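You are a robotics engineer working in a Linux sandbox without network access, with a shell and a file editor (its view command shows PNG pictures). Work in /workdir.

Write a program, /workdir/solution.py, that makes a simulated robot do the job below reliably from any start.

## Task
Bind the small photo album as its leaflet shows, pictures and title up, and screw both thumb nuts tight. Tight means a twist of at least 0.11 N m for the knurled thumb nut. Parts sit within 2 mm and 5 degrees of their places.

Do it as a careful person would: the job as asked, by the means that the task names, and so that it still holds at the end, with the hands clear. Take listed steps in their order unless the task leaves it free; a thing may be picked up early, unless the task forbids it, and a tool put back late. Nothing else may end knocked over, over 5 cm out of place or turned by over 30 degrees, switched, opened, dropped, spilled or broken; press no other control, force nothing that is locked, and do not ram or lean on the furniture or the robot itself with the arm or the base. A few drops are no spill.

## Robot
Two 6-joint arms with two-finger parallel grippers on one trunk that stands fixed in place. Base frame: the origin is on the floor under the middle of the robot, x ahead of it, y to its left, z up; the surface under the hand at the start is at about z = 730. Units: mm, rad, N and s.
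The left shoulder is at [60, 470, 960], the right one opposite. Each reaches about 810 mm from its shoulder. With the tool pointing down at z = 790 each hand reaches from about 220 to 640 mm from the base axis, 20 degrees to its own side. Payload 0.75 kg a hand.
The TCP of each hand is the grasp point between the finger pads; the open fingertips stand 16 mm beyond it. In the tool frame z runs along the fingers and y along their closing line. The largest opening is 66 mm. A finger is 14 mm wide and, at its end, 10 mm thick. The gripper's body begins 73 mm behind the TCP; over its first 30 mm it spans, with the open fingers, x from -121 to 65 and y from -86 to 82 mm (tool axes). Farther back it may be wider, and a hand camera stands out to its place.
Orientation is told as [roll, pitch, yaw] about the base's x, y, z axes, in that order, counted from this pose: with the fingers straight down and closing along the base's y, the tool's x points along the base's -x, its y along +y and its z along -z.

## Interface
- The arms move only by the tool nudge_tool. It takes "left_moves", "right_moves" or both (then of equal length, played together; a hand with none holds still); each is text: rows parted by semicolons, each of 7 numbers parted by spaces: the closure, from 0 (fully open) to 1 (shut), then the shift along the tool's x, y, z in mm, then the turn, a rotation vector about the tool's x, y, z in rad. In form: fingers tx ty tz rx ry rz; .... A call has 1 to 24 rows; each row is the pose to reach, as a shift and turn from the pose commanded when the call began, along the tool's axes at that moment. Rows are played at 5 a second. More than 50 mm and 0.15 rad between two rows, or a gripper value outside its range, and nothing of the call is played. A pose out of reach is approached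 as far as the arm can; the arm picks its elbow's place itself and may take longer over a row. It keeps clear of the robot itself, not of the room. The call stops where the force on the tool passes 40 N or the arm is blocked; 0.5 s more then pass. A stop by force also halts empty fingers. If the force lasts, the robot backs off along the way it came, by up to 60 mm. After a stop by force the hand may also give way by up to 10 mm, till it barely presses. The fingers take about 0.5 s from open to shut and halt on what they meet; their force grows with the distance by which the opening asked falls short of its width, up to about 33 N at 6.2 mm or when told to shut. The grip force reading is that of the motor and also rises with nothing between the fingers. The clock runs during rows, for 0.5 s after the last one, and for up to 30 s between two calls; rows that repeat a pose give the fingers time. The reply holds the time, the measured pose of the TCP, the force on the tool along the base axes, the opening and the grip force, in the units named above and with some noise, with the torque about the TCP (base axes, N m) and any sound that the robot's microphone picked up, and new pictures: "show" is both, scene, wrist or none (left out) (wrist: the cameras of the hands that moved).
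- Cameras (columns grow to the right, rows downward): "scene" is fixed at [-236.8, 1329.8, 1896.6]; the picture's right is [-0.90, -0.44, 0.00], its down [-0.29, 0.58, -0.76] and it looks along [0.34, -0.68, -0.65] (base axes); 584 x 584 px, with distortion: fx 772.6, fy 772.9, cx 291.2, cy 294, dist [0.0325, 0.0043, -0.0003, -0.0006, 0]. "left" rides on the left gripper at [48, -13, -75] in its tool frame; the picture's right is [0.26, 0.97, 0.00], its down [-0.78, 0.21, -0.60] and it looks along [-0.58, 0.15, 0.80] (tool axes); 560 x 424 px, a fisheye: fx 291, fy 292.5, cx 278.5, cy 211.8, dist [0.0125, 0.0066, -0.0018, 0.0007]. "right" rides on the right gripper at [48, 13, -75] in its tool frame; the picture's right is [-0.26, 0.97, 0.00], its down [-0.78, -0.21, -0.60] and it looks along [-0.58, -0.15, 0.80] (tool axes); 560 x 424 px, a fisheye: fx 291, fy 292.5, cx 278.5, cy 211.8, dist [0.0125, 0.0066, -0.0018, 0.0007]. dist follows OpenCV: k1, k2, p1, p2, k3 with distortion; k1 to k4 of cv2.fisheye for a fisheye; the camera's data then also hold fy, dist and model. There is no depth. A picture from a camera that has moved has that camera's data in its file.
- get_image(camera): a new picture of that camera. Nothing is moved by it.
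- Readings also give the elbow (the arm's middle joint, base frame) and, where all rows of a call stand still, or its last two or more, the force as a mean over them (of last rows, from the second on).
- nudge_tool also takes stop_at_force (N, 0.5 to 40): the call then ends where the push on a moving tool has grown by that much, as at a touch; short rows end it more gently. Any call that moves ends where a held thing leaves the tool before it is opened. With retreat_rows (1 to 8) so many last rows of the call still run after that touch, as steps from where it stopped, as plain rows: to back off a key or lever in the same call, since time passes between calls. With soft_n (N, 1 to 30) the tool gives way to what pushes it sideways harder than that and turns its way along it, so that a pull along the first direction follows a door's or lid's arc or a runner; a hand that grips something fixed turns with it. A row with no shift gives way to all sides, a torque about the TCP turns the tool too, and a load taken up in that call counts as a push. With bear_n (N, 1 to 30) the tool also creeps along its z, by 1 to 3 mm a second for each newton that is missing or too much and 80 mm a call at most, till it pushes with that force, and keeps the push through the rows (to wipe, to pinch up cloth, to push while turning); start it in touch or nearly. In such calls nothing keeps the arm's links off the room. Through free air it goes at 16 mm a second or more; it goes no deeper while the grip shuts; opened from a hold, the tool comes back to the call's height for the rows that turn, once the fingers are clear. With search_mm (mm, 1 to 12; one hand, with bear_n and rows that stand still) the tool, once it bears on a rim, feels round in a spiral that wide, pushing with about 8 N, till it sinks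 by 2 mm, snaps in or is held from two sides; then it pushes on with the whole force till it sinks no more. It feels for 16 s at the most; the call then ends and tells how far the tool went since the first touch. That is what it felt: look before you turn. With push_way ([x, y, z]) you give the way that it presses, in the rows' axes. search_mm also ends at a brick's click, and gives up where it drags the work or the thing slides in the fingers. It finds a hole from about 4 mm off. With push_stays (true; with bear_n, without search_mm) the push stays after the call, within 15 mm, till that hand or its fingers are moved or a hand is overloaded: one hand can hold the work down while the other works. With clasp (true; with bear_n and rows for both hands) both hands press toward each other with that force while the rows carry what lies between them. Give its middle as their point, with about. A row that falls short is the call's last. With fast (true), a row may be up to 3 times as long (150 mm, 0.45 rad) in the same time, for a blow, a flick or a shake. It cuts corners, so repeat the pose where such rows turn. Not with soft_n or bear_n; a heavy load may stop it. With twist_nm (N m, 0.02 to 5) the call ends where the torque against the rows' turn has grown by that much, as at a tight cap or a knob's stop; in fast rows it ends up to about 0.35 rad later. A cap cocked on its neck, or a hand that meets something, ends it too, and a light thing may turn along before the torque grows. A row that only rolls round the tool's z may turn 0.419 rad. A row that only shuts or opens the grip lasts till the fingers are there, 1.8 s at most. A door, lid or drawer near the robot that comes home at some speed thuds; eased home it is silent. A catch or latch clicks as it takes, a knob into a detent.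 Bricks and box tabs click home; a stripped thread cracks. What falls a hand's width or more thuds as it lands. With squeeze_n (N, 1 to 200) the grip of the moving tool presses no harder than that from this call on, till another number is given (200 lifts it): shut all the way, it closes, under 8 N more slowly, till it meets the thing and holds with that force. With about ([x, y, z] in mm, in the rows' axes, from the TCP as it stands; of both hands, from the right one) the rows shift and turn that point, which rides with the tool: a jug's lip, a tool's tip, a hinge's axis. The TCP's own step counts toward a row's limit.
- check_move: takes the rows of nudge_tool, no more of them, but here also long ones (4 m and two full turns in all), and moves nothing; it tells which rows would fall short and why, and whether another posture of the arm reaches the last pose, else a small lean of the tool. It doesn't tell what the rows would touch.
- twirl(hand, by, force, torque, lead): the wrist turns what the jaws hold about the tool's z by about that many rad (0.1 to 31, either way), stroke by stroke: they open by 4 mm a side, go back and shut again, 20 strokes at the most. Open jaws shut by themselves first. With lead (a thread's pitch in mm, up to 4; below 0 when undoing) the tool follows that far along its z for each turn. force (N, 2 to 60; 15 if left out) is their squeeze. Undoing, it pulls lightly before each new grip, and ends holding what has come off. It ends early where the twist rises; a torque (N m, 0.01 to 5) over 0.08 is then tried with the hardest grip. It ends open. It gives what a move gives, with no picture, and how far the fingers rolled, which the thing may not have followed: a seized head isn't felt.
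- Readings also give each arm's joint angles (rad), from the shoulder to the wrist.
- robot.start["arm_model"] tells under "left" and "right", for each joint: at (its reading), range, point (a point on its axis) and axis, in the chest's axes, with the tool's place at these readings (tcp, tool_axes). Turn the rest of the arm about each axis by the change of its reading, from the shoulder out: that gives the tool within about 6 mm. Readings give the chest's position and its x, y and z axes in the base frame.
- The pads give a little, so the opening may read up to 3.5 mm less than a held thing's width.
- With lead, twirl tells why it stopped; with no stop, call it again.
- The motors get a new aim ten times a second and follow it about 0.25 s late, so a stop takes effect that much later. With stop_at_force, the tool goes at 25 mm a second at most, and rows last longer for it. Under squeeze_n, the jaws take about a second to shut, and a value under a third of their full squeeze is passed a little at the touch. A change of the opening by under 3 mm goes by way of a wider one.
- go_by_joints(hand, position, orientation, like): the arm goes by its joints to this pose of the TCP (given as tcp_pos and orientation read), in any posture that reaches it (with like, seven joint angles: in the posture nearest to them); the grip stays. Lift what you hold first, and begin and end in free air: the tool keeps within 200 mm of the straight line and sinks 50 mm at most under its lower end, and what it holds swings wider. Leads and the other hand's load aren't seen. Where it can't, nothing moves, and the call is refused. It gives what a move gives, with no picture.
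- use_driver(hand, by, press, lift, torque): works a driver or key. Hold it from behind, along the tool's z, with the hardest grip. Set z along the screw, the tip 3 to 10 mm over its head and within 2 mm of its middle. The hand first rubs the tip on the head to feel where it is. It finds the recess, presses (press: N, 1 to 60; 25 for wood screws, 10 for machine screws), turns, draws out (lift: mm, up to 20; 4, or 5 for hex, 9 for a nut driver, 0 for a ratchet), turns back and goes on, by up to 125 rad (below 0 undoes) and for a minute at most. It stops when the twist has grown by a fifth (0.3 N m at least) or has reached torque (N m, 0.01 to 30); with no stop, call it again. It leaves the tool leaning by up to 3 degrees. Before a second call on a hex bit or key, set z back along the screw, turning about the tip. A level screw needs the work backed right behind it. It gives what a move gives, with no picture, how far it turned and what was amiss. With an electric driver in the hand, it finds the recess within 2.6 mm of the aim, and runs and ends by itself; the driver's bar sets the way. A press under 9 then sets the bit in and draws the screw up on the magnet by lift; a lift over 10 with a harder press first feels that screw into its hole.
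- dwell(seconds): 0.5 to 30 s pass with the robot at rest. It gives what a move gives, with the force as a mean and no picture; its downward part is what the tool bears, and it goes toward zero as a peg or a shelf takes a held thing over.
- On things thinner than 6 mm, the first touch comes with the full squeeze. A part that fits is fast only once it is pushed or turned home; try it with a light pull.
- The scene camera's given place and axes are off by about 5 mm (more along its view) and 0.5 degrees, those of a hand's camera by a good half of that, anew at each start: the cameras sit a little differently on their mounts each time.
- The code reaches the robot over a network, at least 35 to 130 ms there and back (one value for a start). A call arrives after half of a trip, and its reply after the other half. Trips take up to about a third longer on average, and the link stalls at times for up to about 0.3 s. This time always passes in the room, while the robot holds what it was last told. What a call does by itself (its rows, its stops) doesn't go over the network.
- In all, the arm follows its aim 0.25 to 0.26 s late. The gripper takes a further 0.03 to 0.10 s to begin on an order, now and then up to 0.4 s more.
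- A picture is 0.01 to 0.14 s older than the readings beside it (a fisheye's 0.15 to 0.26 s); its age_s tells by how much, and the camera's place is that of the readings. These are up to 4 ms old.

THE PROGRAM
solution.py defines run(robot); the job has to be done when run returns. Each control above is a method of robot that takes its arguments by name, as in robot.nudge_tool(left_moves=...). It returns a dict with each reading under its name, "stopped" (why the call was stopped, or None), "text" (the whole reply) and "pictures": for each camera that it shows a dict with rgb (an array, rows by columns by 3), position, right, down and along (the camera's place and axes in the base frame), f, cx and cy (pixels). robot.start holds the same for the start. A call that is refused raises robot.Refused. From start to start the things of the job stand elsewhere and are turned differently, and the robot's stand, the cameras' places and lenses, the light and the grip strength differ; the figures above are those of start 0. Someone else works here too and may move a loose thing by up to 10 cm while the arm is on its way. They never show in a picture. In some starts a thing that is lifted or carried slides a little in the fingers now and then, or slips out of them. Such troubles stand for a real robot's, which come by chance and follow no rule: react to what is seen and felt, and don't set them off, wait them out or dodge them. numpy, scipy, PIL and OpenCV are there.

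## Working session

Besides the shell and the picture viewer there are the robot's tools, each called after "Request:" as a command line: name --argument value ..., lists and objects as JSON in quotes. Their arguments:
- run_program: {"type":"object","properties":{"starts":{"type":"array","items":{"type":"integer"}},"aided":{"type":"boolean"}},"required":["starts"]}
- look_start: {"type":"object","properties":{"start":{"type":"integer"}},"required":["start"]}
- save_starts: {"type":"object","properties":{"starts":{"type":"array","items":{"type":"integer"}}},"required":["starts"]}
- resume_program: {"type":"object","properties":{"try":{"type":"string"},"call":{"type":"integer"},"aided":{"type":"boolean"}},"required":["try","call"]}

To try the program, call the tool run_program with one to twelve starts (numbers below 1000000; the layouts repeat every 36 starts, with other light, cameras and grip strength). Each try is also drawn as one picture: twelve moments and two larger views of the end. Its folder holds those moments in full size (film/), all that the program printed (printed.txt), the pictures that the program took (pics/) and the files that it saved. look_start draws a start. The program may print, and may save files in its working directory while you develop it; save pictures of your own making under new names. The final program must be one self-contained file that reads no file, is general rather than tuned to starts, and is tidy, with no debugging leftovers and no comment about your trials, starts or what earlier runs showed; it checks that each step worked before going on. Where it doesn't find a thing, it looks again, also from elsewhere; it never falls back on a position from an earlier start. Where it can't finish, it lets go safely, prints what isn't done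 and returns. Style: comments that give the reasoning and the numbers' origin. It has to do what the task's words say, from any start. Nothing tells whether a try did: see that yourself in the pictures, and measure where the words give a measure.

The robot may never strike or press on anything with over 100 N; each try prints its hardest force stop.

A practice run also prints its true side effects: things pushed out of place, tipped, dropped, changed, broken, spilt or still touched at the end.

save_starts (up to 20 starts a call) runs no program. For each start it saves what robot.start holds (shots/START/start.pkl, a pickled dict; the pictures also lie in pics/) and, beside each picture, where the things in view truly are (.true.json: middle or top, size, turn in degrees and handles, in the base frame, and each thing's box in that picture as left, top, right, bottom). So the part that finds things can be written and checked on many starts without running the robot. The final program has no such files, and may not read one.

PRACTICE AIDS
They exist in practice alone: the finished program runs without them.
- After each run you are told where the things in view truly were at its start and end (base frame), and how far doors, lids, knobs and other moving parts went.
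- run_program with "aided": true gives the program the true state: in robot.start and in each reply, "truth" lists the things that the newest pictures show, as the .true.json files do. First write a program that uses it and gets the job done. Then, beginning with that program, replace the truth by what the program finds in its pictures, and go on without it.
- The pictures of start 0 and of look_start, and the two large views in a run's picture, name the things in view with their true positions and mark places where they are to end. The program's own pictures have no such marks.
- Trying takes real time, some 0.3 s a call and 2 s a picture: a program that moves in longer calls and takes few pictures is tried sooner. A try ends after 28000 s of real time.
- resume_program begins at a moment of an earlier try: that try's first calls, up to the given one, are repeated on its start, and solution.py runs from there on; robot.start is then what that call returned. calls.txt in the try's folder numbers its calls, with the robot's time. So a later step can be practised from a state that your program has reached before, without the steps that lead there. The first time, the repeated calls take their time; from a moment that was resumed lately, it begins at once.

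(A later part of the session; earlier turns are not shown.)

```bash
cd /workdir; cat src/a_geometry.py src/b_kinematics.py src/d_shapes.py
```

```text
"""Bind the small photo album: stack its leaves on the two posts and tighten both thumb nuts.

The arms' readings are some millimetres and degrees off, and a hole clears a post by about half a
millimetre. So the program first learns the arms' errors from the hand cameras' pictures of the
parts, then measures every part on the table, in the hand and on the stack by fitting its known
edges to a picture. Units are mm, rad and N; a pose is a 4 x 4 matrix in the base frame.
"""
import contextlib
import functools
import itertools

import cv2
import numpy as np
from scipy.spatial.transform import Rotation


# ------------------------------------------------------------------------------------ geometry

def turn(vector):
    """The rotation matrix of a rotation vector."""
    return cv2.Rodrigues(np.array(vector, float))[0]


def turn_of(matrix):
    """The rotation vector of a rotation matrix."""
    return Rotation.from_matrix(matrix).as_rotvec()


def unit(vector):
    return vector / np.linalg.norm(vector, axis=-1, keepdims=True)


def pose(shift=(0, 0, 0), rotation=(0, 0, 0)):
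    """A pose from a shift and a rotation, which is a vector or a matrix."""
    result = np.eye(4)
    result[:3, :3] = turn(rotation) if np.ndim(rotation) == 1 else rotation
    result[:3, 3] = shift
    return result


def inverse(place):
    return pose(-place[:3, 3] @ place[:3, :3], place[:3, :3].T)


def carry(place, points):
    """Points given in a pose's own axes, in the axes that the pose is given in."""
    return np.asarray(points, float) @ place[:3, :3].T + place[:3, 3]


def step_between(start, end):
    """Shift and turn (six numbers) from one pose to another, along the axes of the first."""
    relative = inverse(start) @ end
    return np.r_[relative[:3, 3], turn_of(relative[:3, :3])]


def stepped(place, step):
    return place @ pose(step[:3], step[3:])


def raised(place, height):
    return pose((0, 0, height)) @ place


def flat_pose(x, y, z, yaw):
    return pose((x, y, z), (0, 0, yaw))


def yaw_of(place):
    return np.arctan2(place[1, 0], place[0, 0])


def lean_of(place):
    """The angle between a pose's z axis and the vertical, whichever way it points."""
    return np.arccos(min(1.0, abs(place[2, 2])))


def spread(*sigmas):
    """A covariance from standard deviations."""
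    return np.diag(np.square(np.array(sigmas, float)))


def grid(xs, ys, z=0.0):
    """All points (x, y, z) of a level grid, as an array of rows (y) by columns (x) by 3."""
    x, y = np.meshgrid(xs, ys)
    return np.dstack([x, y, np.full(x.shape, float(z))])
# ---------------------------------------------------------------------------------- kinematics

JOINTS = [0, 1, 3, 4, 5, 6]                 # the third of the seven readings is no real joint
FINGERS_DOWN = np.diag([-1.0, 1.0, -1.0])   # the tool's axes at roll = pitch = yaw = 0
WRIST_TO_TCP = 200.0
NEAREST, FARTHEST, STRETCHED = 200.0, 588.0, 606.0      # the wrist's distance from the shoulder

# The hand cameras' nominal places on the tool, from the robot's description.
CAMERA_MOUNT = {"left": pose((48, -13, -75), (-0.5435, -0.4184, 1.265)),
                "right": pose((48, 13, -75), (-0.4489, -0.5823, 1.760))}

# An arm's errors: six joint offsets (rad), the bend of the four loaded joints under the arm's
# weight (rad at a lever of 300 mm), and the camera's shift and turn on its mount. The spreads
# follow the description: joints off by degrees, the camera by some 3 mm and 0.3 degrees.
ERROR_USUAL = np.r_[np.zeros(6), -0.0015, 0.01, -0.007, -0.005, np.zeros(6)]
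ERROR_SIGMA = np.r_[0.02, 0.02, 0.02, 0.04, 0.03, 0.04, [0.004] * 4, 3, 3, 4, [0.003] * 3]


class Kinematics:
    """Turns joint readings into poses and back, as read or with the arm's errors taken out."""

    def __init__(self, start, side):
        model = start["arm_model"][side]
        chest = np.round(start["chest position"])
        self.side = side
        self.at = np.array(model["at"])[JOINTS]
        self.limits = np.array(model["range"])[JOINTS]
        self.points = np.array(model["point"])[JOINTS] + chest
        axes = np.array(model["axis"])[JOINTS]
        self.axes = axes / np.linalg.norm(axes, axis=1, keepdims=True)
        self.tool = pose(model["tcp"] + chest, turn_of(np.transpose(model["tool_axes"])))
        self.shoulder = self.points[1]
        self.unscrews = np.sign(self.axes[5, 2])    # the last joint's way; the arms are mirrored
        self.errors = ERROR_USUAL.copy()

    def chain(self, joints):
        """The tool's pose as the robot would read it, and each joint's axis and point."""
        place, axes, points = np.eye(4), np.empty((6, 3)), np.empty((6, 3))
        for i in range(6):
            axes[i], points[i] = place[:3, :3] @ self.axes[i], carry(place, self.points[i])
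            rotation = turn(self.axes[i] * (joints[i] - self.at[i]))
            place = place @ pose(self.points[i] - rotation @ self.points[i], rotation)
        return place @ self.tool, axes, points

    def read_pose(self, joints):
        return self.chain(joints)[0]

    def jacobian(self, joints):
        """How the tool shifts and turns along the base's axes with each joint."""
        tool, axes, points = self.chain(joints)
        return tool, np.hstack([np.cross(axes, tool[:3, 3] - points), axes]).T

    def joints_for_reading(self, place, seed):
        """The joints nearest to the seed that read as this pose; None if it is out of reach."""
        joints = np.array(seed, float)
        for _ in range(30):
            tool, jacobian = self.jacobian(joints)
            miss = np.r_[place[:3, 3] - tool[:3, 3], turn_of(place[:3, :3] @ tool[:3, :3].T)]
            step = np.linalg.lstsq(jacobian, miss, rcond=None)[0]
            joints += step * min(1.0, 0.4 / max(abs(step).max(), 1e-9))
            if abs(step).max() < 1e-5:
                return joints
        return None

    def stretch(self, tools):
        """A cost for each pose of the tool; it grows, at last without end, as the elbow or the
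        wrist comes straight. There the arm moves coarsely and misjudges forces."""
        wrist = tools[..., :3, 3] - WRIST_TO_TCP * tools[..., :3, 2] - self.shoulder
        distance, level = np.linalg.norm(wrist, axis=-1), unit(wrist[..., :2])
        slope = np.arcsin(wrist[..., 2] / distance) - np.arccos(np.minimum(distance / STRETCHED, 1))
        bend = np.arccos(np.cos(slope) * (level * tools[..., :2, 2]).sum(-1)
                         + np.sin(slope) * tools[..., 2, 2])
        costs = np.maximum(0, distance - 540) / 100 + (np.maximum(0, 0.9 - bend) / 0.25) ** 2
        return np.where((NEAREST + 15 < distance) & (distance < FARTHEST - 4), costs, np.inf)

    def joints_for(self, place):
        """The readings at which the tool truly stands at a pose; None if the arm can't take it."""
        def bearing(tool):
            wrist = carry(tool, (0, 0, -WRIST_TO_TCP)) - self.shoulder
            return np.arctan2(wrist[1], wrist[0]), np.linalg.norm(wrist)

        azimuth, distance = bearing(place)
        if not NEAREST < distance < FARTHEST:
            return None
        swing = azimuth - bearing(self.tool)[0]
        joints = np.array([self.at[0] + swing * self.axes[0, 2], 0.4, 1.2, 0, 1.5, self.at[5]])
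        joints[5] += (yaw_of(place) - yaw_of(self.tool) - swing) * self.unscrews
        joints = self.joints_for_reading(place, joints)
        if joints is None:
            return None
        joints -= self.slack(joints, self.errors)
        joints[5] = (joints[5] + np.pi) % (2 * np.pi) - np.pi
        room = np.minimum(joints - self.limits[:, 0], self.limits[:, 1] - joints).min()
        return joints if room > 0.08 and joints[4] > 0.35 else None     # a straight wrist locks

    def loads(self, joints):
        """The arm's weight on the four joints that bear it, as levers in units of 300 mm."""
        tool, axes, points = self.chain(joints)

        def lever(joint, weight_at):
            arm = weight_at - points[joint]
            return (arm[0] * axes[joint, 1] - arm[1] * axes[joint, 0]) / 300

        hand, wrist = tool[:3, 3], points[4]
        return np.array([1.2 * lever(1, points[2]) + (lever(1, wrist) + lever(1, hand)) / 2,
                         (lever(2, wrist) + lever(2, hand)) / 2, lever(3, hand), lever(4, hand)])

    def slack(self, joints, errors):
        """By how much each joint truly stands beyond its reading."""
        return errors[:6] + np.r_[0, errors[6:10] * self.loads(joints), 0]

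    def true_pose(self, joints, errors=None):
        errors = self.errors if errors is None else errors
        return self.read_pose(joints + self.slack(joints, errors))

    def mount(self, errors=None):
        """The camera's pose in the tool's axes."""
        errors = self.errors if errors is None else errors
        nominal = CAMERA_MOUNT[self.side]
        return pose(nominal[:3, 3] + errors[10:13], nominal[:3, :3] @ turn(errors[13:]))

    def camera_pose(self, joints, errors=None):
        return self.true_pose(joints, errors) @ self.mount(errors)
# ------------------------------------------------------------------------------ the parts' shapes

# A part's origin is the middle of its underside. For the leaves x runs along the length, and +y
# is the side of the holes. The sizes were measured on the parts.
TABLE, JIG_TOP = 730.0, 744.0
LENGTH, LEAF_WIDTH, SPACER_WIDTH = 170.0, 58.0, 15.0
HOLE_X, HOLE_Y, HOLE_RADIUS = 60.0, 21.5, 3.0
PAGE_BOARD, PAGE_PHOTOS, SPACER, COVER = 2.0, 5.0, 3.0, 4.0     # heights
POST_TOP = 36.0                                                 # over the back cover's underside
NUT_WIDTH, NUT_HEIGHT, NUT_HEAD = 17.0, 13.0, 8.5               # the head's middle is that high
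NUT_RIMS = ((7.6, 13.0), (8.5, 12.1), (8.5, 4.5), (5.5, 0.0))   # radius and height
NUT_SINKS = 3.5                                                 # over a post's tip, to the thread

# What an edge looks like: a step where the part's colour ends, the start of a white border, a
# thin bright line, or the mere end of a colour.
OUTLINE, WHITE, LINE, HUE = range(4)


def rectangle(x0, x1, y0, y1, z, look, wall=0.0, step=4.0, inward=False):
    """Edge points as rows of place (3), outward direction (2), look and the wall's height."""
    rows = []
    for start, end, outward in (((x0, y0), (x1, y0), (0, -1)), ((x0, y1), (x1, y1), (0, 1)),
                                ((x0, y0), (x0, y1), (-1, 0)), ((x1, y0), (x1, y1), (1, 0))):
        length = np.hypot(*np.subtract(end, start))
        count = max(5, int(length / step))
        for share in np.linspace(2.5 / length, 1 - 2.5 / length, count):
            spot = np.add(start, np.subtract(end, start) * share)
            rows.append([*spot, z, *np.multiply(outward, -1 if inward else 1), look, wall])
    return rows


def ring(count):
    """Level directions, evenly spaced."""
    angles = np.arange(count) * 2 * np.pi / count
    return np.column_stack([np.cos(angles), np.sin(angles), np.zeros(count)])


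def holes(y, thickness):
    return [[x + HOLE_RADIUS * c, y + HOLE_RADIUS * s, thickness, -c, -s, OUTLINE, thickness]
            for x in (-HOLE_X, HOLE_X) for c, s, _ in ring(10)]


def patch(length, width, z=0.0, step=4.0, middle=(0, 0)):
    """Points that cover a level rectangle."""
    spans = [at + np.linspace(-size / 2, size / 2, int(size / step) + 2)
             for at, size in zip(middle, (length, width))]
    return grid(*spans, z).reshape(-1, 3)


class Shape:
    """What is known of a kind of flat part: its size, its colour and the edges that show."""

    def __init__(self, name, colour, width, thickness, edges, hole_y=HOLE_Y, length=LENGTH):
        self.name, self.colour, self.hole_y = name, colour, hole_y
        self.length, self.width, self.thickness = length, width, thickness
        self.is_page = name.endswith("page")
        self.height = PAGE_PHOTOS if self.is_page else thickness
        edges = np.array(edges, float)
        self.points, self.looks, self.walls = edges[:, :3], edges[:, 5], edges[:, 6]
        self.outward = np.column_stack([edges[:, 3:5], np.zeros(len(edges))])
        self.holes = np.array([(x, hole_y, 0) for x in (-HOLE_X, HOLE_X)])
        # Points that are sure to show the part's own colour.
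        self.core = patch(length - 10, 2, thickness, middle=(0, 0.9 * hole_y))

    def edges_from(self, eye):
        """The edge points for an eye, their outward and lengthwise directions, and which show."""
        points = self.points.copy()
        sight = eye - points
        facing = (sight * self.outward).sum(1) / np.maximum(sight[:, 2], 1)
        # A wall that faces the camera ends at its foot. On a page it is much darker than the top,
        # which makes two close edges, and the raised photos hide the far edges beside them.
        points[:, 2] -= self.walls * ((facing > 0) == (sight[:, 2] > 0))
        usable = (sight[:, 2] > 10) | (self is SPACER_STRIP)    # a spacer's two sides are alike
        if self.is_page:
            hidden = (facing < -0.6) & (points[:, 1] < 10)
            usable &= (self.looks != OUTLINE) | ((facing < 0.15) & ~hidden)
        return points, self.outward, np.cross((0, 0, 1), self.outward), usable

    def top(self, step=4.0, margin=0.0):
        """Points that cover the part's upper side, or reach over it by a margin."""
        points = patch(self.length + 2 * margin, self.width + 2 * margin, self.thickness, step)
        points[(points[:, 1] < 8.5) & self.is_page, 2] = PAGE_PHOTOS
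        return points


class Nut(Shape):
    """A thumb nut is round and may lie any way up, so its edges are those of its silhouette."""

    RIMS = np.vstack([ring(48) * radius + (0, 0, height) for radius, height in NUT_RIMS])

    def __init__(self):
        super().__init__("thumb nut", "brass", NUT_WIDTH, NUT_HEIGHT,
                         [[0, 0, 0, 0, 0, HUE, 0]] * 32, 0.0, NUT_WIDTH)
        self.holes, self.core = np.zeros((1, 3)), ring(6) * 3 + (0, 0, NUT_HEAD)

    def edges_from(self, eye):
        sight = unit(np.array([0, 0, NUT_HEAD]) - eye)
        outward = ring(len(self.looks)) @ np.linalg.svd(sight[None])[2][::-1]
        rays = self.RIMS - eye
        points = self.RIMS[np.argmax(rays @ outward.T / (rays @ sight)[:, None], 0)]
        return points, outward, np.cross(sight, outward), np.ones(len(points), bool)

    def top(self, step=4.0, margin=0.0):
        layers = np.vstack([patch(*[NUT_WIDTH + 2 * margin] * 2, z, step)
                            for z in np.linspace(4, NUT_HEIGHT, int(9 / step) + 2)])
        return layers[np.hypot(*layers[:, :2].T) <= NUT_WIDTH / 2 + margin]


def board_outline(width, thickness):
    return rectangle(-LENGTH / 2, LENGTH / 2, -width / 2, width / 2, thickness, OUTLINE, thickness)


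def page_shape(colour):
    photos = [row for x in (-54, 0, 54) for row in
              rectangle(x - 25.5, x + 25.5, -25.4, 7.6, PAGE_PHOTOS, WHITE, step=6, inward=True)]
    return Shape(colour + " page", colour, LEAF_WIDTH, PAGE_BOARD,
                 board_outline(LEAF_WIDTH, PAGE_BOARD) + photos + holes(HOLE_Y, PAGE_BOARD))


PAGES = [page_shape(colour) for colour in ("blue", "orange", "yellow", "green")]
BACK_COVER = Shape("back cover", "brown", LEAF_WIDTH, COVER, board_outline(LEAF_WIDTH, COVER))
FRONT_COVER = Shape("front cover", "brown", LEAF_WIDTH, COVER,
                    board_outline(LEAF_WIDTH, COVER) + holes(HOLE_Y, COVER)
                    + rectangle(-54, 54, -20.7, 2.0, COVER, LINE))
SPACER_STRIP = Shape("spacer", "grey", SPACER_WIDTH, SPACER,
                     board_outline(SPACER_WIDTH, SPACER) + holes(0, SPACER), hole_y=0.0)
NUT = Nut()

# The leaflet's order, from the back cover up.
LEAVES = [shape for page in PAGES for shape in (page, SPACER_STRIP)] + [FRONT_COVER]

# The wooden fixtures, as level patches: length, width, height above the table and middle.
REST_WIDTH, REST_LENGTHS, REST_BOARD, RAIL_HEIGHT = 92.0, (430.0, 156.0), 6.0, 16.0
JIG = [(210, 92, 14, (0, 0))] + [piece for a in (-1, 1) for piece in (
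    (35, 10, 19, (a * 62.5, 34.5)), (35, 10, 19, (a * 62.5, -34.5)),    # blocks beside the cover
    (10, 40, 19, (a * 90, 0)), (24, 26, 16, (a * 117, 0)),              # end block and bracket
    (5, 5, JIG_TOP - TABLE + POST_TOP, (a * HOLE_X, HOLE_Y)))]


def rest_patches(length):
    """A rest is a board with a rail along each side."""
    rails = [(length, 12, RAIL_HEIGHT, (0, y)) for y in (-40, 40)]
    return [(length, REST_WIDTH, REST_BOARD, (0, 0))] + rails
```

```bash
cd /workdir; cat src/c_camera.py src/e_fitting.py src/f_calibration.py; cat tools/lg.sh exp/off.py exp/p1.py
```

```text
# ------------------------------------------------------------------------------------ pictures

FULL_OPENING = 66.0
FINGERTIP = 16.0        # the fingertips stand this far beyond the TCP

# Each material's colour as (ln R/G, ln B/G), from its palest, under glare, to its deepest.
# The table's wood is the reference for a camera's colour cast.
TABLE_COLOUR = np.array([0.29, -0.31])
COLOURS = {"table": ((0.21, -0.17), (0.35, -0.42)), "pine": ((0.13, -0.17), (0.26, -0.44)),
           "pink": ((0.28, 0.06), (0.34, 0.07)), "grey": ((0.03, 0.04), (0.05, -0.01)),
           "brown": ((0.44, -0.16), (0.68, -0.48)), "orange": ((0.46, -0.50), (0.56, -0.62)),
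           "yellow": ((0.13, -0.64), (0.16, -0.85)), "brass": ((0.22, -0.66), (0.30, -0.95)),
           "green": ((-0.18, -0.30), (-0.32, -0.50)), "blue": ((-0.14, 0.19), (-0.28, 0.33)),
           "knurl": ((0.40, -0.86), (0.52, -1.28))}      # brass that mirrors the table


def colour_table():
    """For each material, its likelihood over colours from -1.28 to 1.27 by 0.01."""
    span = np.arange(-128, 128) / 100
    chroma, likes = grid(span, span)[..., :2], {}
    for name, (pale, deep) in COLOURS.items():
        way = np.subtract(deep, pale)
        off = chroma - pale - np.clip((chroma - pale) @ way / (way @ way), 0, 1)[..., None] * way
        likes[name] = (1 + (off ** 2).sum(2) / 0.07 ** 2) ** -4
    total = sum(likes.values()) + 0.01
    table = {name: like / total for name, like in likes.items()}
    table["bare"] = table["table"] + table["pine"] + table["pink"]
    # In shade the yellow page comes close to brass, and polished brass close to yellow.
    table["yellow"], table["brass"] = (table["yellow"] + table["brass"] / 2,
                                       table["brass"] + table["knurl"] + table["yellow"] / 2)
    return {name: np.float32(like) for name, like in table.items()}


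COLOUR_TABLE = colour_table()


def finger_outline(opening, side):
    """The tip's two corners and the edges that run up from them, in the tool's axes.

    These are the lines of a finger that the hand's camera sees against the background.
    """
    inner = side * opening / 2
    return (np.array([8.69, inner + side * 0.11, 16.79]), np.array([0.19, side * 0.49, -1]),
            np.array([-1.36, inner - side * 0.12, 16.03]), np.array([-0.35, side * 0.09, -1]))


def sample(image, pixels):
    """The image's values at pixels (rows by columns by 2), interpolated; zero outside it."""
    return cv2.remap(image, pixels.astype(np.float32), None, cv2.INTER_LINEAR)


def chroma_of(rgb):
    logs = np.log(rgb + 4)
    return np.dstack([logs[..., 0] - logs[..., 1], logs[..., 2] - logs[..., 1]])


class View:
    """A picture of a hand's camera, with the joint readings at which it was taken."""

    def __init__(self, kinematics, picture, joints, opening):
        self.kinematics, self.joints, self.opening = kinematics, joints, opening
        self.picture = picture["rgb"]
        self.focal = np.array([picture["f"], picture["fy"]])
        self.centre = np.array([picture["cx"], picture["cy"]])
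        self.distortion = np.array(picture["dist"])
        self.chroma, self.level, self.sightings = None, 100.0, {}
        self.refresh()

    def refresh(self):
        """Works out again what depends on the arm's errors."""
        self.tool = self.kinematics.true_pose(self.joints)
        self.pose = self.tool @ self.kinematics.mount()
        self.clear = self.clear_of_hand()

    @property
    @functools.lru_cache(maxsize=6)
    def rgb(self):
        return cv2.GaussianBlur(self.picture.astype(np.float32), (0, 0), 0.7)

    def lens(self, points):
        """Pixels of points that are given in the camera's axes."""
        radius = np.hypot(points[..., 0], points[..., 1]) + 1e-9
        angle = np.minimum(np.arctan2(radius, points[..., 2]), 1.4)
        (k1, k2, k3, k4), square = self.distortion, angle * angle
        bent = angle * (1 + square * (k1 + square * (k2 + square * (k3 + square * k4))))
        return points[..., :2] * (bent / radius)[..., None] * self.focal + self.centre

    def pixels(self, points):
        return self.lens(carry(inverse(self.pose), points))

    def clear_of_hand(self):
        """1 where the picture shows the room, 0 at the fingers and the lens's dark corners."""
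        height, width = self.picture.shape[:2]
        clear = np.zeros((height, width), np.uint8)
        cv2.circle(clear, (width // 2, height // 2), 305, 1, -1)
        clear[:2] = clear[-45:] = clear[:, :2] = clear[:, -2:] = 0
        from_tool = inverse(self.kinematics.mount())
        for side in (1, -1):
            near, up_near, far, up_far = finger_outline(self.opening, side)
            inner = side * self.opening / 2
            blade = [corner + up * rise for rise in (0, 15, 30, 45, 60, 80)
                     for corner, up in ((near, up_near), (far, up_far))]
            blade += [near + (0.05 * rise, side * 0.56 * rise, -rise) for rise in (30, 60)]
            bracket = [(x, inner + side * y, z) for x in (-5, 19) for y in (12, 46)
                       for z in (-27, -70)]
            for solid in (blade, bracket):
                outline = cv2.convexHull(np.int32(self.lens(carry(from_tool, solid)).round()))
                cv2.fillConvexPoly(clear, outline, 0)
                cv2.polylines(clear, [outline], True, 0, 3)
        return clear

    def balance(self, cast):
        """Takes the camera's colour cast out, and gauges the exposure by the wood in view."""
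        rgb = self.rgb
        steps = np.uint16(np.clip((chroma_of(rgb) - np.float32(cast)) * 100 + 128.5, 0, 255))
        self.chroma = steps[..., 0] + 256 * steps[..., 1]       # an index into the colour table
        light, clear = rgb @ np.full(3, 1 / 3, np.float32), self.clear > 0
        wood = np.r_[light[clear & (self.colour("table") > 0.6)],
                     light[clear & (self.colour("pine") > 0.6)] / 1.3]
        self.level = np.median(wood) if len(wood) > 2000 else 100.0

    def colour(self, name):
        """For each pixel, how likely it is to show this material."""
        like = COLOUR_TABLE[name].take(self.chroma)
        if name == "grey":
            like *= np.clip((1.0 - self.rgb[..., 1] / self.level) / 0.25, 0, 1)
        if name == "brass":     # a lamp's reflection in it is overexposed
            red, green, blue = cv2.split(self.picture)
            like[(red > 245) & (green > 215) & (blue < 225)] = 1
        return like


def colour_cast(views):
    """A camera's colour cast: how far the commonest wood-like colour is from the table's."""
    chroma = np.vstack([chroma_of(view.rgb)[::4, ::4][view.clear[::4, ::4] > 0] for view in views])
    middle = TABLE_COLOUR
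    for radius in (0.2, 0.15, 0.1, 0.07, 0.07, 0.07):
        middle = chroma[np.linalg.norm(chroma - middle, axis=1) < radius].mean(0)
    return middle - TABLE_COLOUR


def calibrate_mount(views):
    """Finds the camera's place on the tool from the open fingers' outline.

    The fingers stay put in the pictures while the room changes, so the pictures' mean shows them
    dark on an even ground. Returns the mount's six errors and their information matrix.
    """
    view, kinematics = views[0], views[0].kinematics
    mean = cv2.GaussianBlur(np.mean([v.picture.mean(2) for v in views], 0), (0, 0), 0.7)
    points, along = [], []
    for side in (1, -1):
        near, up_near, far, up_far = finger_outline(FULL_OPENING, side)
        for start, way, steps in ((far, up_far, np.linspace(3, 22, 14)),
                                  (near, up_near, np.linspace(3, 22, 14)),
                                  (near, far - near, (0.3, 0.5, 0.7))):
            points += [start + way * step for step in steps]
            along += [way * (side if way is up_near else -side)] * len(steps)
    points, along = np.array(points), np.array(along)

    def shown(mount_errors, spots):
        return view.lens(carry(inverse(kinematics.mount(np.r_[np.zeros(10), mount_errors])), spots))

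    errors, prior = np.zeros(6), np.diag(ERROR_SIGMA[10:] ** -2.0)
    for reach in (24, 16, 10, 5, 3, 3):
        pixels = shown(errors, points)
        outward = (shown(errors, points + 0.01 * along) - pixels)[:, ::-1] * (1, -1)
        outward /= np.linalg.norm(outward, axis=1, keepdims=True)
        offsets = np.arange(-reach - 1, reach + 1.1, 0.5)
        light = sample(np.float32(mean), pixels[:, None] + offsets[:, None] * outward[:, None])
        rise = light[:, 2:] - light[:, :-2]
        edge = offsets[1:-1][0] + 0.5 * peak_places(rise, np.argmax(rise[:, 1:-1], 1) + 1)
        slopes = np.column_stack([((shown(errors + d, points) - pixels) * outward).sum(1) / 1e-4
                                  for d in np.eye(6) * 1e-4])
        step = np.zeros(6)
        for _ in range(4):
            weight = 3 / (1 + ((edge - slopes @ step) / max(0.5, reach / 4)) ** 2)
            information = slopes.T @ (slopes * weight[:, None]) + prior
            step = np.linalg.solve(information, slopes.T @ (weight * edge) - prior @ errors)
        errors += step
    return errors, information


def peak_places(curves, peaks):
    """Where the curves (rows) peak, between their samples, given one inner sample for each."""
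    rows = np.arange(len(curves)).reshape((-1,) + (1,) * (peaks.ndim - 1))
    before, top, after = (curves[rows, peaks + k] for k in (-1, 0, 1))
    return peaks + np.clip(0.5 * (before - after) / np.minimum(before - 2 * top + after, -1e-6),
                           -0.5, 0.5)
# ------------------------------------------------------------------ fitting a shape to pictures

class Edges:
    """The places in one picture where a shape's edges may be, near where a pose puts them."""

    def __init__(self, view, shape, place, covariance):
        self.view = view
        points, outward, along, usable = shape.edges_from(carry(inverse(place), view.pose[:3, 3]))
        to_camera = inverse(view.pose) @ place
        pixels, beside, beyond = (view.lens(carry(to_camera, points + way))
                                  for way in (0, 0.1 * along, 0.1 * outward))
        normals = (beside - pixels)[:, ::-1] * (1, -1)
        normals *= (np.sign(((beyond - pixels) * normals).sum(1))
                    / (np.linalg.norm(normals, axis=1) + 1e-9))[:, None]
        usable &= sample(view.clear, pixels[None])[0] > 0
        self.index = np.flatnonzero(usable)
        self.points, self.normals = points[usable], normals[usable]
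        self.reach = 2.0
        self.found, self.strength = np.zeros((2, len(self.points), 3))
        # How far each edge moves across its line with a step of the pose.
        steps = np.vstack([np.zeros(3), np.eye(3) * 0.01])[:, None]
        across = (view.lens(carry(to_camera, self.points + steps)) * self.normals).sum(2)
        shifts = (across[1:] - across[0]).T / 0.01
        self.slopes = np.hstack([shifts, np.cross(self.points, shifts)])
        if usable.any():
            sigma = np.sqrt(((self.slopes @ covariance) * self.slopes).sum(1))
            self.search(shape, pixels[usable], shape.looks[usable], np.minimum(2 + 2.2 * sigma, 30))

    def search(self, shape, pixels, looks, reaches):
        """Keeps the three best edges on the line across each point."""
        self.reach = np.percentile(reaches, 80)
        offsets = np.arange(-np.ceil(reaches.max()) - 3, np.ceil(reaches.max()) + 3.1, 0.5)
        lines = pixels[:, None] + offsets[:, None] * self.normals[:, None]
        aside = 1.2 * self.normals[:, None, ::-1] * (1, -1)
        rgb, own = (sum(sample(image, lines + k * aside) for k in (-1, 0, 1)) / 3
                    for image in (self.view.rgb, self.view.colour(shape.colour)))
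        rgb /= self.view.level

        def at(values, shift):
            return values[:, 6 + shift:len(offsets) - 6 + shift]

        red, green, blue = cv2.split(rgb)
        white, light = np.minimum(np.minimum(red, green), blue), (red + green + blue) / 3
        signal = np.choose(looks.astype(int)[:, None], [
            np.sqrt(sum((at(tone, 1) - at(tone, -1)) ** 2 for tone in (red, green, blue))),
            2 * (at(white, 1) - at(white, -1)),
            2 * at(light, 0) - at(light, 3) - at(light, -3),
            (at(own, -2) - at(own, 2)) / 3])
        inside = np.maximum(at(own, -3), at(own, -5))
        ends = inside * (1 - np.minimum(at(own, 4), at(own, 6)))
        gate = np.choose(looks.astype(int)[:, None], [
            ends,
            np.clip((at(white, 3) - 0.9) / 0.3, 0, 1) * np.clip(3 * inside, 0.3, 1),
            np.minimum(at(own, 6), at(own, -6)) / 2 + 0.5,
            ends])
        clear = sample(self.view.clear, lines) > 0
        score = np.clip(signal / 0.12, 0, 1) * gate * at(clear, 2) * at(clear, -2)
        score *= np.abs(at(offsets[None], 0)) <= reaches[:, None]
        score = score[:, 1:-1] * ((signal[:, 1:-1] >= signal[:, :-2])
                                  & (signal[:, 1:-1] > signal[:, 2:]))
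        best = np.argsort(-score, axis=1)[:, :3]
        self.strength = np.take_along_axis(score, best, 1)
        self.found = offsets[6] + 0.5 * peak_places(signal, best + 1)

    def match(self, step, scale):
        """After a step of the pose: for each point, the likeliest edge's distance and weight."""
        misses = self.found - (self.slopes @ step)[:, None]
        weights = self.strength / (1 + (misses / scale) ** 2) ** 2
        rows, best = np.arange(len(misses)), weights.argmax(1)
        return misses[rows, best], weights[rows, best]


class Fit:
    """The pose that best lays a shape's edges on those of some pictures, given a first guess.

    `support` counts the edge points that were found and `share` is their part of those in view.
    Steps and covariances are along the part's own axes.
    """

    def __init__(self, shape, views, guess, covariance):
        self.shape, self.views, self.pose = shape, views, guess
        prior, doubt = np.linalg.inv(covariance), covariance
        for done in (1, 2, 3):
            self.edges = [Edges(view, shape, self.pose, doubt) for view in views]
            gone, step = step_between(guess, self.pose), np.zeros(6)
            # Far edges count at first; then the scale narrows to a pixel.
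            for scale in np.geomspace(max(e.reach for e in self.edges) * 0.8, 1.2, 7):
                self.information, pull = np.zeros((6, 6)), np.zeros(6)
                for edges in self.edges:
                    misses, weights = edges.match(step, scale)
                    weighted = edges.slopes.T * weights / max(scale / 2, 1) ** 2
                    self.information += weighted @ edges.slopes
                    pull += weighted @ misses
                self.covariance = np.linalg.inv(self.information + prior)
                step = step + self.covariance @ (pull - prior @ (gone + step))
            self.pose = stepped(self.pose, step)
            self.weights = [edges.match(step, 1.8)[1] for edges in self.edges]
            self.support = sum(weights.sum() for weights in self.weights)
< truncated lines 288-311 >
...colour("bare")

    def colour(self, name):
        return sample(self.view.colour(name), self.pixels) * self.seen

    def bars(self, colour, width, most):
        """Poses of the likeliest bars of this colour and width and of the leaves' length.

        Bare table counts against a bar; what is hidden or covered by other parts counts neither
        way, and the same colour beside or beyond it counts against it.
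        """
        own = self.colour(colour)
        layers = np.dstack([own - self.bare, own])
        steps = (5.0, 2.0 if width < 30 else 3.0)
        size = (round(LENGTH / steps[0]) | 1, round(width / steps[1]) - 1 | 1)
        peaks = []
        marked = cv2.blur(own, (5, 5)) > 0.7
        for turned, place_of in turned_maps(layers, marked, self.spots, steps, (26, 8), 5):
            fill, near, far = (box_sum(turned[..., k], (size[0] + 2 * a, size[1] + 2 * b))
                               for k, a, b in ((0, 0, 0), (1, 1, 1), (1, 3, 4)))
            score = (fill - 1.2 * (far - near)) * steps[0] * steps[1] / (LENGTH * width)
            tops = (score > 0.22) & (score >= cv2.dilate(score, np.ones((5, 15))))
            peaks += [(score[y, x], place_of(x, y)) for y, x in np.argwhere(tops)]
        chosen = []
        for _, bar in sorted(peaks, key=lambda peak: -peak[0]):
            if len(chosen) < most and not any(overlap(bar, other, width) > 0.6 for other in chosen):
                chosen.append(bar)
        return chosen

    def dots(self, colour):
        """Poses of the spots of this colour that are about as large as a thumb nut."""
        own = self.colour(colour)
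        score = cv2.GaussianBlur(own, (0, 0), 2) - cv2.blur(own, (19, 19))
        tops = (score > 0.5) & (score >= cv2.dilate(score, np.ones((11, 11))))
        return [pose(spot) for spot in self.spots[tops][:6]]


def box_sum(image, size):
    return cv2.boxFilter(image, -1, size, normalize=False, borderType=cv2.BORDER_CONSTANT)


def turned_maps(image, marked, spots, steps, margin, degrees):
    """The marked part of a map, redrawn at each yaw with cells of the given two sizes in mm.

    With each drawing comes a function that tells the pose of one of its cells.
    """
    marks = np.argwhere(marked)[:, ::-1]
    if len(marks) < 40:
        return
    cell = spots[0, 1, 0] - spots[0, 0, 0]
    image = cv2.blur(image, (2, 2), anchor=(0, 0))
    for yaw in np.radians(np.arange(0, 180, degrees)):
        axes = turn((0, 0, yaw))[:2, :2] * steps / cell
        cells = marks @ np.linalg.inv(axes).T
        low, high = cells.min(0) - margin, cells.max(0) + margin
        warp = np.column_stack([axes, axes @ low])

        def place_of(x, y, warp=warp, yaw=yaw):
            return flat_pose(*(spots[0, 0] + np.r_[warp @ (x, y, 1) + 0.5, 0] * cell), yaw)

        yield cv2.warpAffine(image, warp, tuple(np.int32(high - low).tolist()),
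                             flags=cv2.INTER_LINEAR | cv2.WARP_INVERSE_MAP), place_of


def overlap(place, other, width):
    """The share of a bar's middle line that runs within another bar, seen from above."""
    line = carry(place, np.linspace(-LENGTH / 2, LENGTH / 2, 18)[:, None] * (1, 0, 0))
    line = (line - other[:3, 3]) @ turn((0, 0, yaw_of(other)))
    return np.mean((abs(line[:, 0]) < LENGTH / 2 + 30) & (abs(line[:, 1]) < 0.6 * width))


HALF_TURN = pose(rotation=(0, 0, np.pi))


def first_doubt(view, place):
    """How far a part may be from a guess made on a level plane: mostly along the line of sight."""
    sight = carry(inverse(place), view.pose[:3, 3])
    sight = np.r_[sight / sight[2], 0, 0, 0]
    return spread(4, 2, 1, 0.12, 0.1, 0.03) + np.outer(sight, sight) * 9 ** 2


def find_in_view(shape, plan):
    """The fits of a kind of part that one picture bears out, the best first."""
    if shape is NUT:
        marks = [raised(dot, NUT_HEIGHT - NUT_HEAD) for dot in plan.dots(shape.colour)]
    elif shape.is_page:
        # The photos break up a page's colour, so it is found by the plain strip with the holes.
        marks = [bar @ flip @ pose((0, -18.5, 0)) for bar in plan.bars(shape.colour, 21, 2)
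                 for flip in (np.eye(4), HALF_TURN)]
    else:
        marks = plan.bars(shape.colour, shape.width, 6 if shape is SPACER_STRIP else 3)
        marks += [bar @ HALF_TURN for bar in marks if shape is not SPACER_STRIP]
    guesses = [raised(mark, -shape.thickness) for mark in marks]
    fits = [Fit(shape, [plan.view], guess, first_doubt(plan.view, guess)) for guess in guesses]
    return sorted(filter(believable, fits), key=lambda fit: -fit.support)


def believable(fit):
    """Whether enough of a shape's edges were found, and those that tell it from look-alikes."""
    shape = fit.shape
    if fit.support < (8 if shape is NUT else 25) or fit.share < (0.25 if shape is SPACER_STRIP else 0.35):
        return False
    if shape.is_page or shape is FRONT_COVER:
        share, count = fit.share_of(shape.looks != OUTLINE)
        return share > 0.3 and count >= 10
    return True


def fit_nut(views, guess):
    """Tries a nut upright, on its side and on its head; upright wins unless it fits worse."""
    middle = carry(guess, (0, 0, NUT_HEAD))
    ways = [(0, 0), (0, np.pi)] + [(yaw, np.pi / 2) for yaw in np.arange(8) * np.pi / 4]
    fits = [Fit(NUT, views, flat_pose(*middle, yaw) @ pose(rotation=(0, tip, 0))
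                @ pose((0, 0, -NUT_HEAD)), spread(4, 4, 4, 0.12, 0.12, 0.01)) for yaw, tip in ways]
    return max(fits, key=lambda fit: fit.support * (1.1 if fit is fits[0] else 1))
# --------------------------------------------------------------------------------- calibration

# What the error model leaves unexplained between one posture and another.
POSTURE_DOUBT = spread(0.3, 0.3, 0.3, 0.002, 0.002, 0.002)


class Sighting:
    """A resting part's pose relative to the camera in one picture."""

    def __init__(self, fit):
        view = fit.views[0]
        self.key, self.kinematics, self.joints = fit.shape, view.kinematics, view.joints
        self.relative, self.support = inverse(view.pose) @ fit.pose, fit.support
        self.information = fit.information @ np.linalg.inv(np.eye(6)
                                                           + POSTURE_DOUBT @ fit.information)

    def place(self, errors=None):
        return self.kinematics.camera_pose(self.joints, errors) @ self.relative


def calibrate(priors, sightings):
    """Sets the arms' errors so that all sightings of each part agree; returns the parts' poses.

    `priors` gives each arm's kinematics its expected errors and their information matrix.
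    The back cover lies level in its jig, which ties the result to the table.
    """
    places = {}
    for sighting in sorted(sightings, key=lambda s: np.trace(s.information[:3, :3])):
        places[sighting.key] = sighting.place()
    count = len(ERROR_USUAL)
    slots = {arm: count * i + np.arange(count) for i, arm in enumerate(priors)}
    slots.update({key: count * len(priors) + 6 * i + np.arange(6) for i, key in enumerate(places)})
    for tolerance in (100, 40, 15, 8, 4, 3, 3):
        size = count * len(priors) + 6 * len(places)
        normal, pull = np.eye(size) * 1e-4, np.zeros(size)

        def add(columns, slopes, miss, information):
            normal[np.ix_(columns, columns)] += slopes.T @ information @ slopes
            pull[columns] -= slopes.T @ information @ miss

        for arm, (expected, information) in priors.items():
            add(slots[arm], np.eye(count), arm.errors - expected, information)
        if BACK_COVER in places:
            jig = places[BACK_COVER]
            slopes = np.zeros((3, 6))
            slopes[0, 2], slopes[1, 4], slopes[2, 3] = 1, -1, 1
            add(slots[BACK_COVER], slopes, np.array([jig[2, 3] - JIG_TOP, jig[2, 0], jig[2, 1]]),
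                np.linalg.inv(spread(1.0, 0.002, 0.002)))
        nudged = {}
        for sighting in sightings:
            arm, joints = sighting.kinematics, sighting.joints
            if id(joints) not in nudged:
                nudged[id(joints)] = [arm.camera_pose(joints, arm.errors + nudge)
                                      for nudge in np.diag(ERROR_SIGMA) * 1e-3]
            seen = sighting.place()
            changes = inverse(seen) @ np.array(nudged[id(joints)]) @ sighting.relative
            slopes = np.hstack([changes[:, :3, 3], changes[:, [2, 0, 1], [1, 2, 0]]]).T
            miss = step_between(places[sighting.key], seen)
            sighting.misfit = np.sqrt(max(0, miss @ sighting.information @ miss))
            add(np.r_[slots[arm], slots[sighting.key]],
                np.hstack([slopes / (ERROR_SIGMA * 1e-3), -np.eye(6)]), miss,
                sighting.information / (1 + (sighting.misfit / tolerance) ** 2) ** 2)
        step = np.linalg.solve(normal, pull)
        for arm in priors:
            arm.errors = arm.errors + step[slots[arm]]
        places = {key: stepped(place, step[slots[key]]) for key, place in places.items()}
    return places
#!/bin/bash
# lg.sh RUNDIR from to [pattern to drop]
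awk -v a=$2 -v b=$3 '{n=substr($1,2)+0} n>=a && n<=b' /workdir/runs/$1/say.txt | grep -v "${4:-hold\|scene:\|anew\|trim\|closed}" | sed 's/^\[\([0-9]*\) [0-9]*s\]/\1/; s/  */ /g; s/array(//g; s/np.float64(//g; s/\[ /[/g; s/ \]/]/g; s/; the commanded pose.*//; s/(the readings.*//' | cut -c1-${W:-170}
"""Offline views of a recorded run: R=Run('022_start6'); R.view(call); R.scene (after survey); R.arms"""
import sys,pickle,os,glob; sys.path.insert(0,'/workdir')
import lib
from lib import *
np.set_printoptions(precision=1,suppress=True,linewidth=200)
def load(d):
    out=[]
    with open(d+'/calls.pkl','rb') as f:
        while True:
            try: out.append(pickle.load(f))
            except EOFError: break
    return out
class Run:
    def __init__(s,name,fresh=False):
        s.d=d='/workdir/runs/'+name; s.C=load(d); s.start=s.C[0][3]; s.n=0; s.offline=True; s.Refused=RuntimeError
        files=sorted(glob.glob(d+'/pics/*.png'),key=lambda f:int(os.path.basename(f).split('_')[0])); files=[f for f in files if int(os.path.basename(f).split('_')[0])>0]
        s.file=dict(zip([c[0] for c in s.C[1:] if c[3]['pictures']],files))
        lib.LIVE[0]=s
        if os.path.exists(d+'/cal.pkl') and not fresh:
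            s.arms=[Arm(s,h) for h in('left','right')]
            cal,jig=pickle.load(open(d+'/cal.pkl','rb'))
            for a,(e,c) in zip(s.arms,cal): a.kinematics.errors,a.cast=e,c
            s.scene=Scene(jig)
        else:
            s.hands=Hands(s); s.arms=s.hands.arms; s.scene=s.hands.survey()
            pickle.dump(([(a.kinematics.errors,a.cast) for a in s.arms],s.scene.jig),open(d+'/cal.pkl','wb'))
    def reply(s,n):
        r=s.C[n][3]
        return dict(r,pictures={k:dict(p,rgb=cv2.imread(s.file[n])[...,::-1].copy()) for k,p in r['pictures'].items()})
    def nudge_tool(s,**a):
        if a.get('show'):
            s.n=min(n for n in s.file if n>s.last); s.last=s.n
        else: s.n=min(s.n+1,min(n for n in s.file if n>s.last)-1)
        return s.reply(s.n) if a.get('show') else s.C[s.n][3]
    last=0
    go_by_joints=nudge_tool
    def arm_at(s,n):
        a=s.C[n][2]; arm=s.arms[(a.get('hand') or ('left' if 'left_moves' in a else 'right'))=='right']; arm.read(s.C[n][3]); return arm
    def view(s,n):
        arm=s.arm_at(n); v=View(arm.kinematics,s.reply(n)['pictures'][arm.side],arm.joints,arm.opening); v.balance(arm.cast); v.number=n; return v
    def views(s,a,b): return [s.view(n) for n in s.file if a<=n<=b]
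"""planner dry run on the true layouts (parts' poses from centre/yaw; tilt direction guessed from foot/top)"""
from t6 import *
from lay import truth
class FA:
    def __init__(s,st,h): s.kinematics=Kinematics(st,h);s.side=h
    reaches=Arm.reaches
def scene(k):
    T=truth(k);j=[t for t in T if 'back c' in t['name']][0];sc=Scene(flat_pose(*j['centre'],np.radians(j['yaw'])));jx,jy=j['centre'][:2]
    sc.ground.table[:]=(sc.ground.SPOTS[...,0]>jx-160)&(sc.ground.SPOTS[...,1]>jy-260)
    sc.rests=[(flat_pose(*t['centre'][:2],730,np.radians(t['yaw'])),t['size'][0]) for t in T if 'rest' in t['name']]
    P=sc.ground.SPOTS;sc.ground.free[:]=(P[...,0]>jx-150)&(P[...,0]<jx+340)&(P[...,1]>jy-255)&(P[...,1]<jy+380)
    todo=[]
    for t in T:
        sh=name2shape(t['name'])
        if sh and sh is not BACK_COVER: todo.append((t['centre'][2]-(20 if sh is SPACER_STRIP else 0),sh,t))
    for _,sh,t in sorted(todo,key=lambda a:a[0]):
        rl=Relief(sc,None);tl=np.radians(min(t['tilt'],180-t['tilt']));best=None
        for az in np.radians(np.arange(0,360,5)):
            p=flat_pose(*t['centre'],np.radians(t['yaw']))@pose(rotation=tl*np.array([np.cos(az),np.sin(az),0]))@pose((0,0,-sh.height/2))
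            u=carry(p,patch(sh.length,sh.width,0,5));e=abs(u[:,2].min()-t['foot_top_z'][0])+np.maximum(0,rl.heights[rl.cells(u)]-u[:,2]).mean()*3
            if best is None or e<best[0]: best=(e,p)
        sc.parts.append(Part(sh,best[1]))
    return sc
def dry(k):
    st=pickle.load(open(f'/workdir/shots/{k}/start.pkl','rb'));A=[FA(st,h) for h in('left','right')];sc=scene(k);out=[]
    for sh in LEAVES+[NUT,NUT]:
        if not sc.of(sh): out.append('-');sc.stacked+=[sh]*(sh is not NUT);continue
        for n in range(6):
            G=[(Grasp(sc,A,p,sc.seats(sh),[]),[q for q in sc.parts if q.lies_on(p)]) for p in sc.of(sh)]
            g,b=min(G,key=lambda x:x[0].cost+6*len(x[1]))
            if b: g=Grasp(sc,A,b[0],[],[])
            if g.part.shape is not NUT and g.cost>8:
                u=Pull(sc,A,g.part,[])
                if u.cost<g.cost:
                    p=g.part;e=np.sign((u.tool[:3,3]-p.middle)@p.pose[:3,0]);far=carry(p.pose,(-e*40,0,0));near=carry(p.pose,(e*65,0,0))+u.way*.85;d=unit(near-far)
                    out.append('(PULL%s%.0f %.0f)'%(u.arm.side[0],u.cost,np.linalg.norm(u.way)));p.pose=flat_pose(*(near-65*d)[:2],p.pose[2,3],np.arctan2(d[1],d[0]));continue
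            if g.cost==np.inf: out.append(sh.name[:2]+'!NOGRASP%s'%g.part.middle.round());break
            p=g.part;gr=inverse(grip_frame(p))@g.tool
            tag='%s%s%.0f/%d'%(p.shape.name[:2],g.arm.side[0].upper(),g.cost,np.degrees(tilt_of(gr)).round())
            if g.cost>8: tag+=str(p.middle.round())
            if g.direct: out.append(tag);break
            if p.shape is NUT: gr=tool_pose(0,0,NUT_HEAD,0,np.clip(tilt_of(gr),TILTS[0],TILTS[-1]))@pose((0,0,NUT_DEPTH-FINGERTIP))
            pl=plan_parking(sc,A,g.arm,p,gr)
            if pl is None: out.append('(%s NOPARK)'%tag);break
            out.append('(%s%s^%d)'%('B:' if b else '',tag,pl[2,3]-730));p.pose=flat_pose(*pl[:2,3],746 if pl[2,3]>745 and max([0]+[Relief(sc,p).under(carry(pl,patch(100,2))).max()])>745 else 730,yaw_of(pl))
        sc.parts.remove(g.part)
        if sh is NUT: sc.nutted[HOLE_X]=True
        else: sc.stacked.append(sh)
    print(k,' '.join(out),flush=True)
if __name__=='__main__':
    for k in sys.argv[1:]: dry(int(k))
```

```bash
cd /workdir; grep -n "SETBACK\|DONE\|search" runs/023_start16/say.txt | cut -c1-160; echo; grep -n "SETBACK\|DONE\|search" runs/023_start28/say.txt | cut -c1-160; echo;  grep -n "SETBACK\|DONE\|search" runs/023_start35/say.txt | cut -c1-160
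```

```text
18:[88 36s] DONE blue page
32:[128 39s] DONE spacer
54:[200 47s] DONE orange page
78:[265 53s] DONE spacer
92:[303 57s] DONE yellow page
115:[369 62s] DONE spacer
135:[411 66s] DONE green page
151:[452 71s] DONE spacer
165:[484 74s] DONE front cover
181:[525 88s] DONE thumb nut
222:[706 92s] SETBACK the nut doesn't come tight
234:[772 96s] SETBACK there is no nut on the post
236:[783 98s] DONE thumb nut
263:[874 103s] DONE thumb nut
299:[1031 106s] SETBACK the nut doesn't come tight
341:[1184 111s] SETBACK the nut doesn't come tight
382:[1336 116s] SETBACK the nut doesn't come tight
428:[1499 121s] SETBACK the nut doesn't come tight
465:[1666 127s] SETBACK the nut doesn't come tight
503:[1854 133s] SETBACK the nut doesn't come tight
543:[2020 138s] SETBACK the nut doesn't come tight

18:[104 47s] DONE blue page
40:[168 54s] DONE spacer
62:[236 60s] DONE orange page
85:[295 66s] DONE spacer
99:[338 74s] search for yellow page
109:[405 98s] SETBACK the left hand was stopped in row 5 (left hand): the held thing left the tool; the commanded pose is now the measured one
134:[477 113s] SETBACK the left hand was stopped in row 5 (left hand): the held thing left the tool; the commanded pose is now the measured one
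157:[548 125s] SETBACK the left hand was stopped in row 4 (left hand): the held thing left the tool; the commanded pose is now the measured one
168:[582 134s] SETBACK the left hand was stopped in row 7 (left hand): the held thing left the tool; the commanded pose is now the measured one
177:[611 141s] SETBACK the right hand was stopped in row 4 (right hand): the held thing left the tool; the commanded pose is now the measured one
192:[662 155s] search for yellow page
272:[957 200s] DONE yellow page
297:[1030 211s] DONE spacer
316:[1071 215s] DONE green page
317:[1071 215s] search for spacer
326:[1130 233s] SETBACK the spacer isn't to be seen in the fingers
681:[2111 381s] SETBACK the fingers missed the spacer

18:[96 43s] DONE blue page
40:[160 52s] DONE spacer
54:[199 57s] DONE orange page
59:[213 59s] SETBACK the right hand was stopped in row 9 (right hand): the force on the tool passed its limit at 40 N (the readings are from after the stop); th
82:[289 70s] DONE spacer
121:[446 99s] DONE yellow page
142:[495 105s] DONE spacer
161:[539 109s] DONE green page
178:[598 117s] DONE spacer
200:[659 124s] DONE front cover
212:[698 131s] DONE thumb nut
233:[791 133s] SETBACK the right hand was stopped in row 3 (right hand): the held thing left the tool; the commanded pose is now the measured one
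279:[936 138s] SETBACK the nut doesn't come tight
304:[1023 145s] DONE thumb nut
320:[1104 146s] SETBACK there is no nut on the post
322:[1115 149s] DONE thumb nut
```

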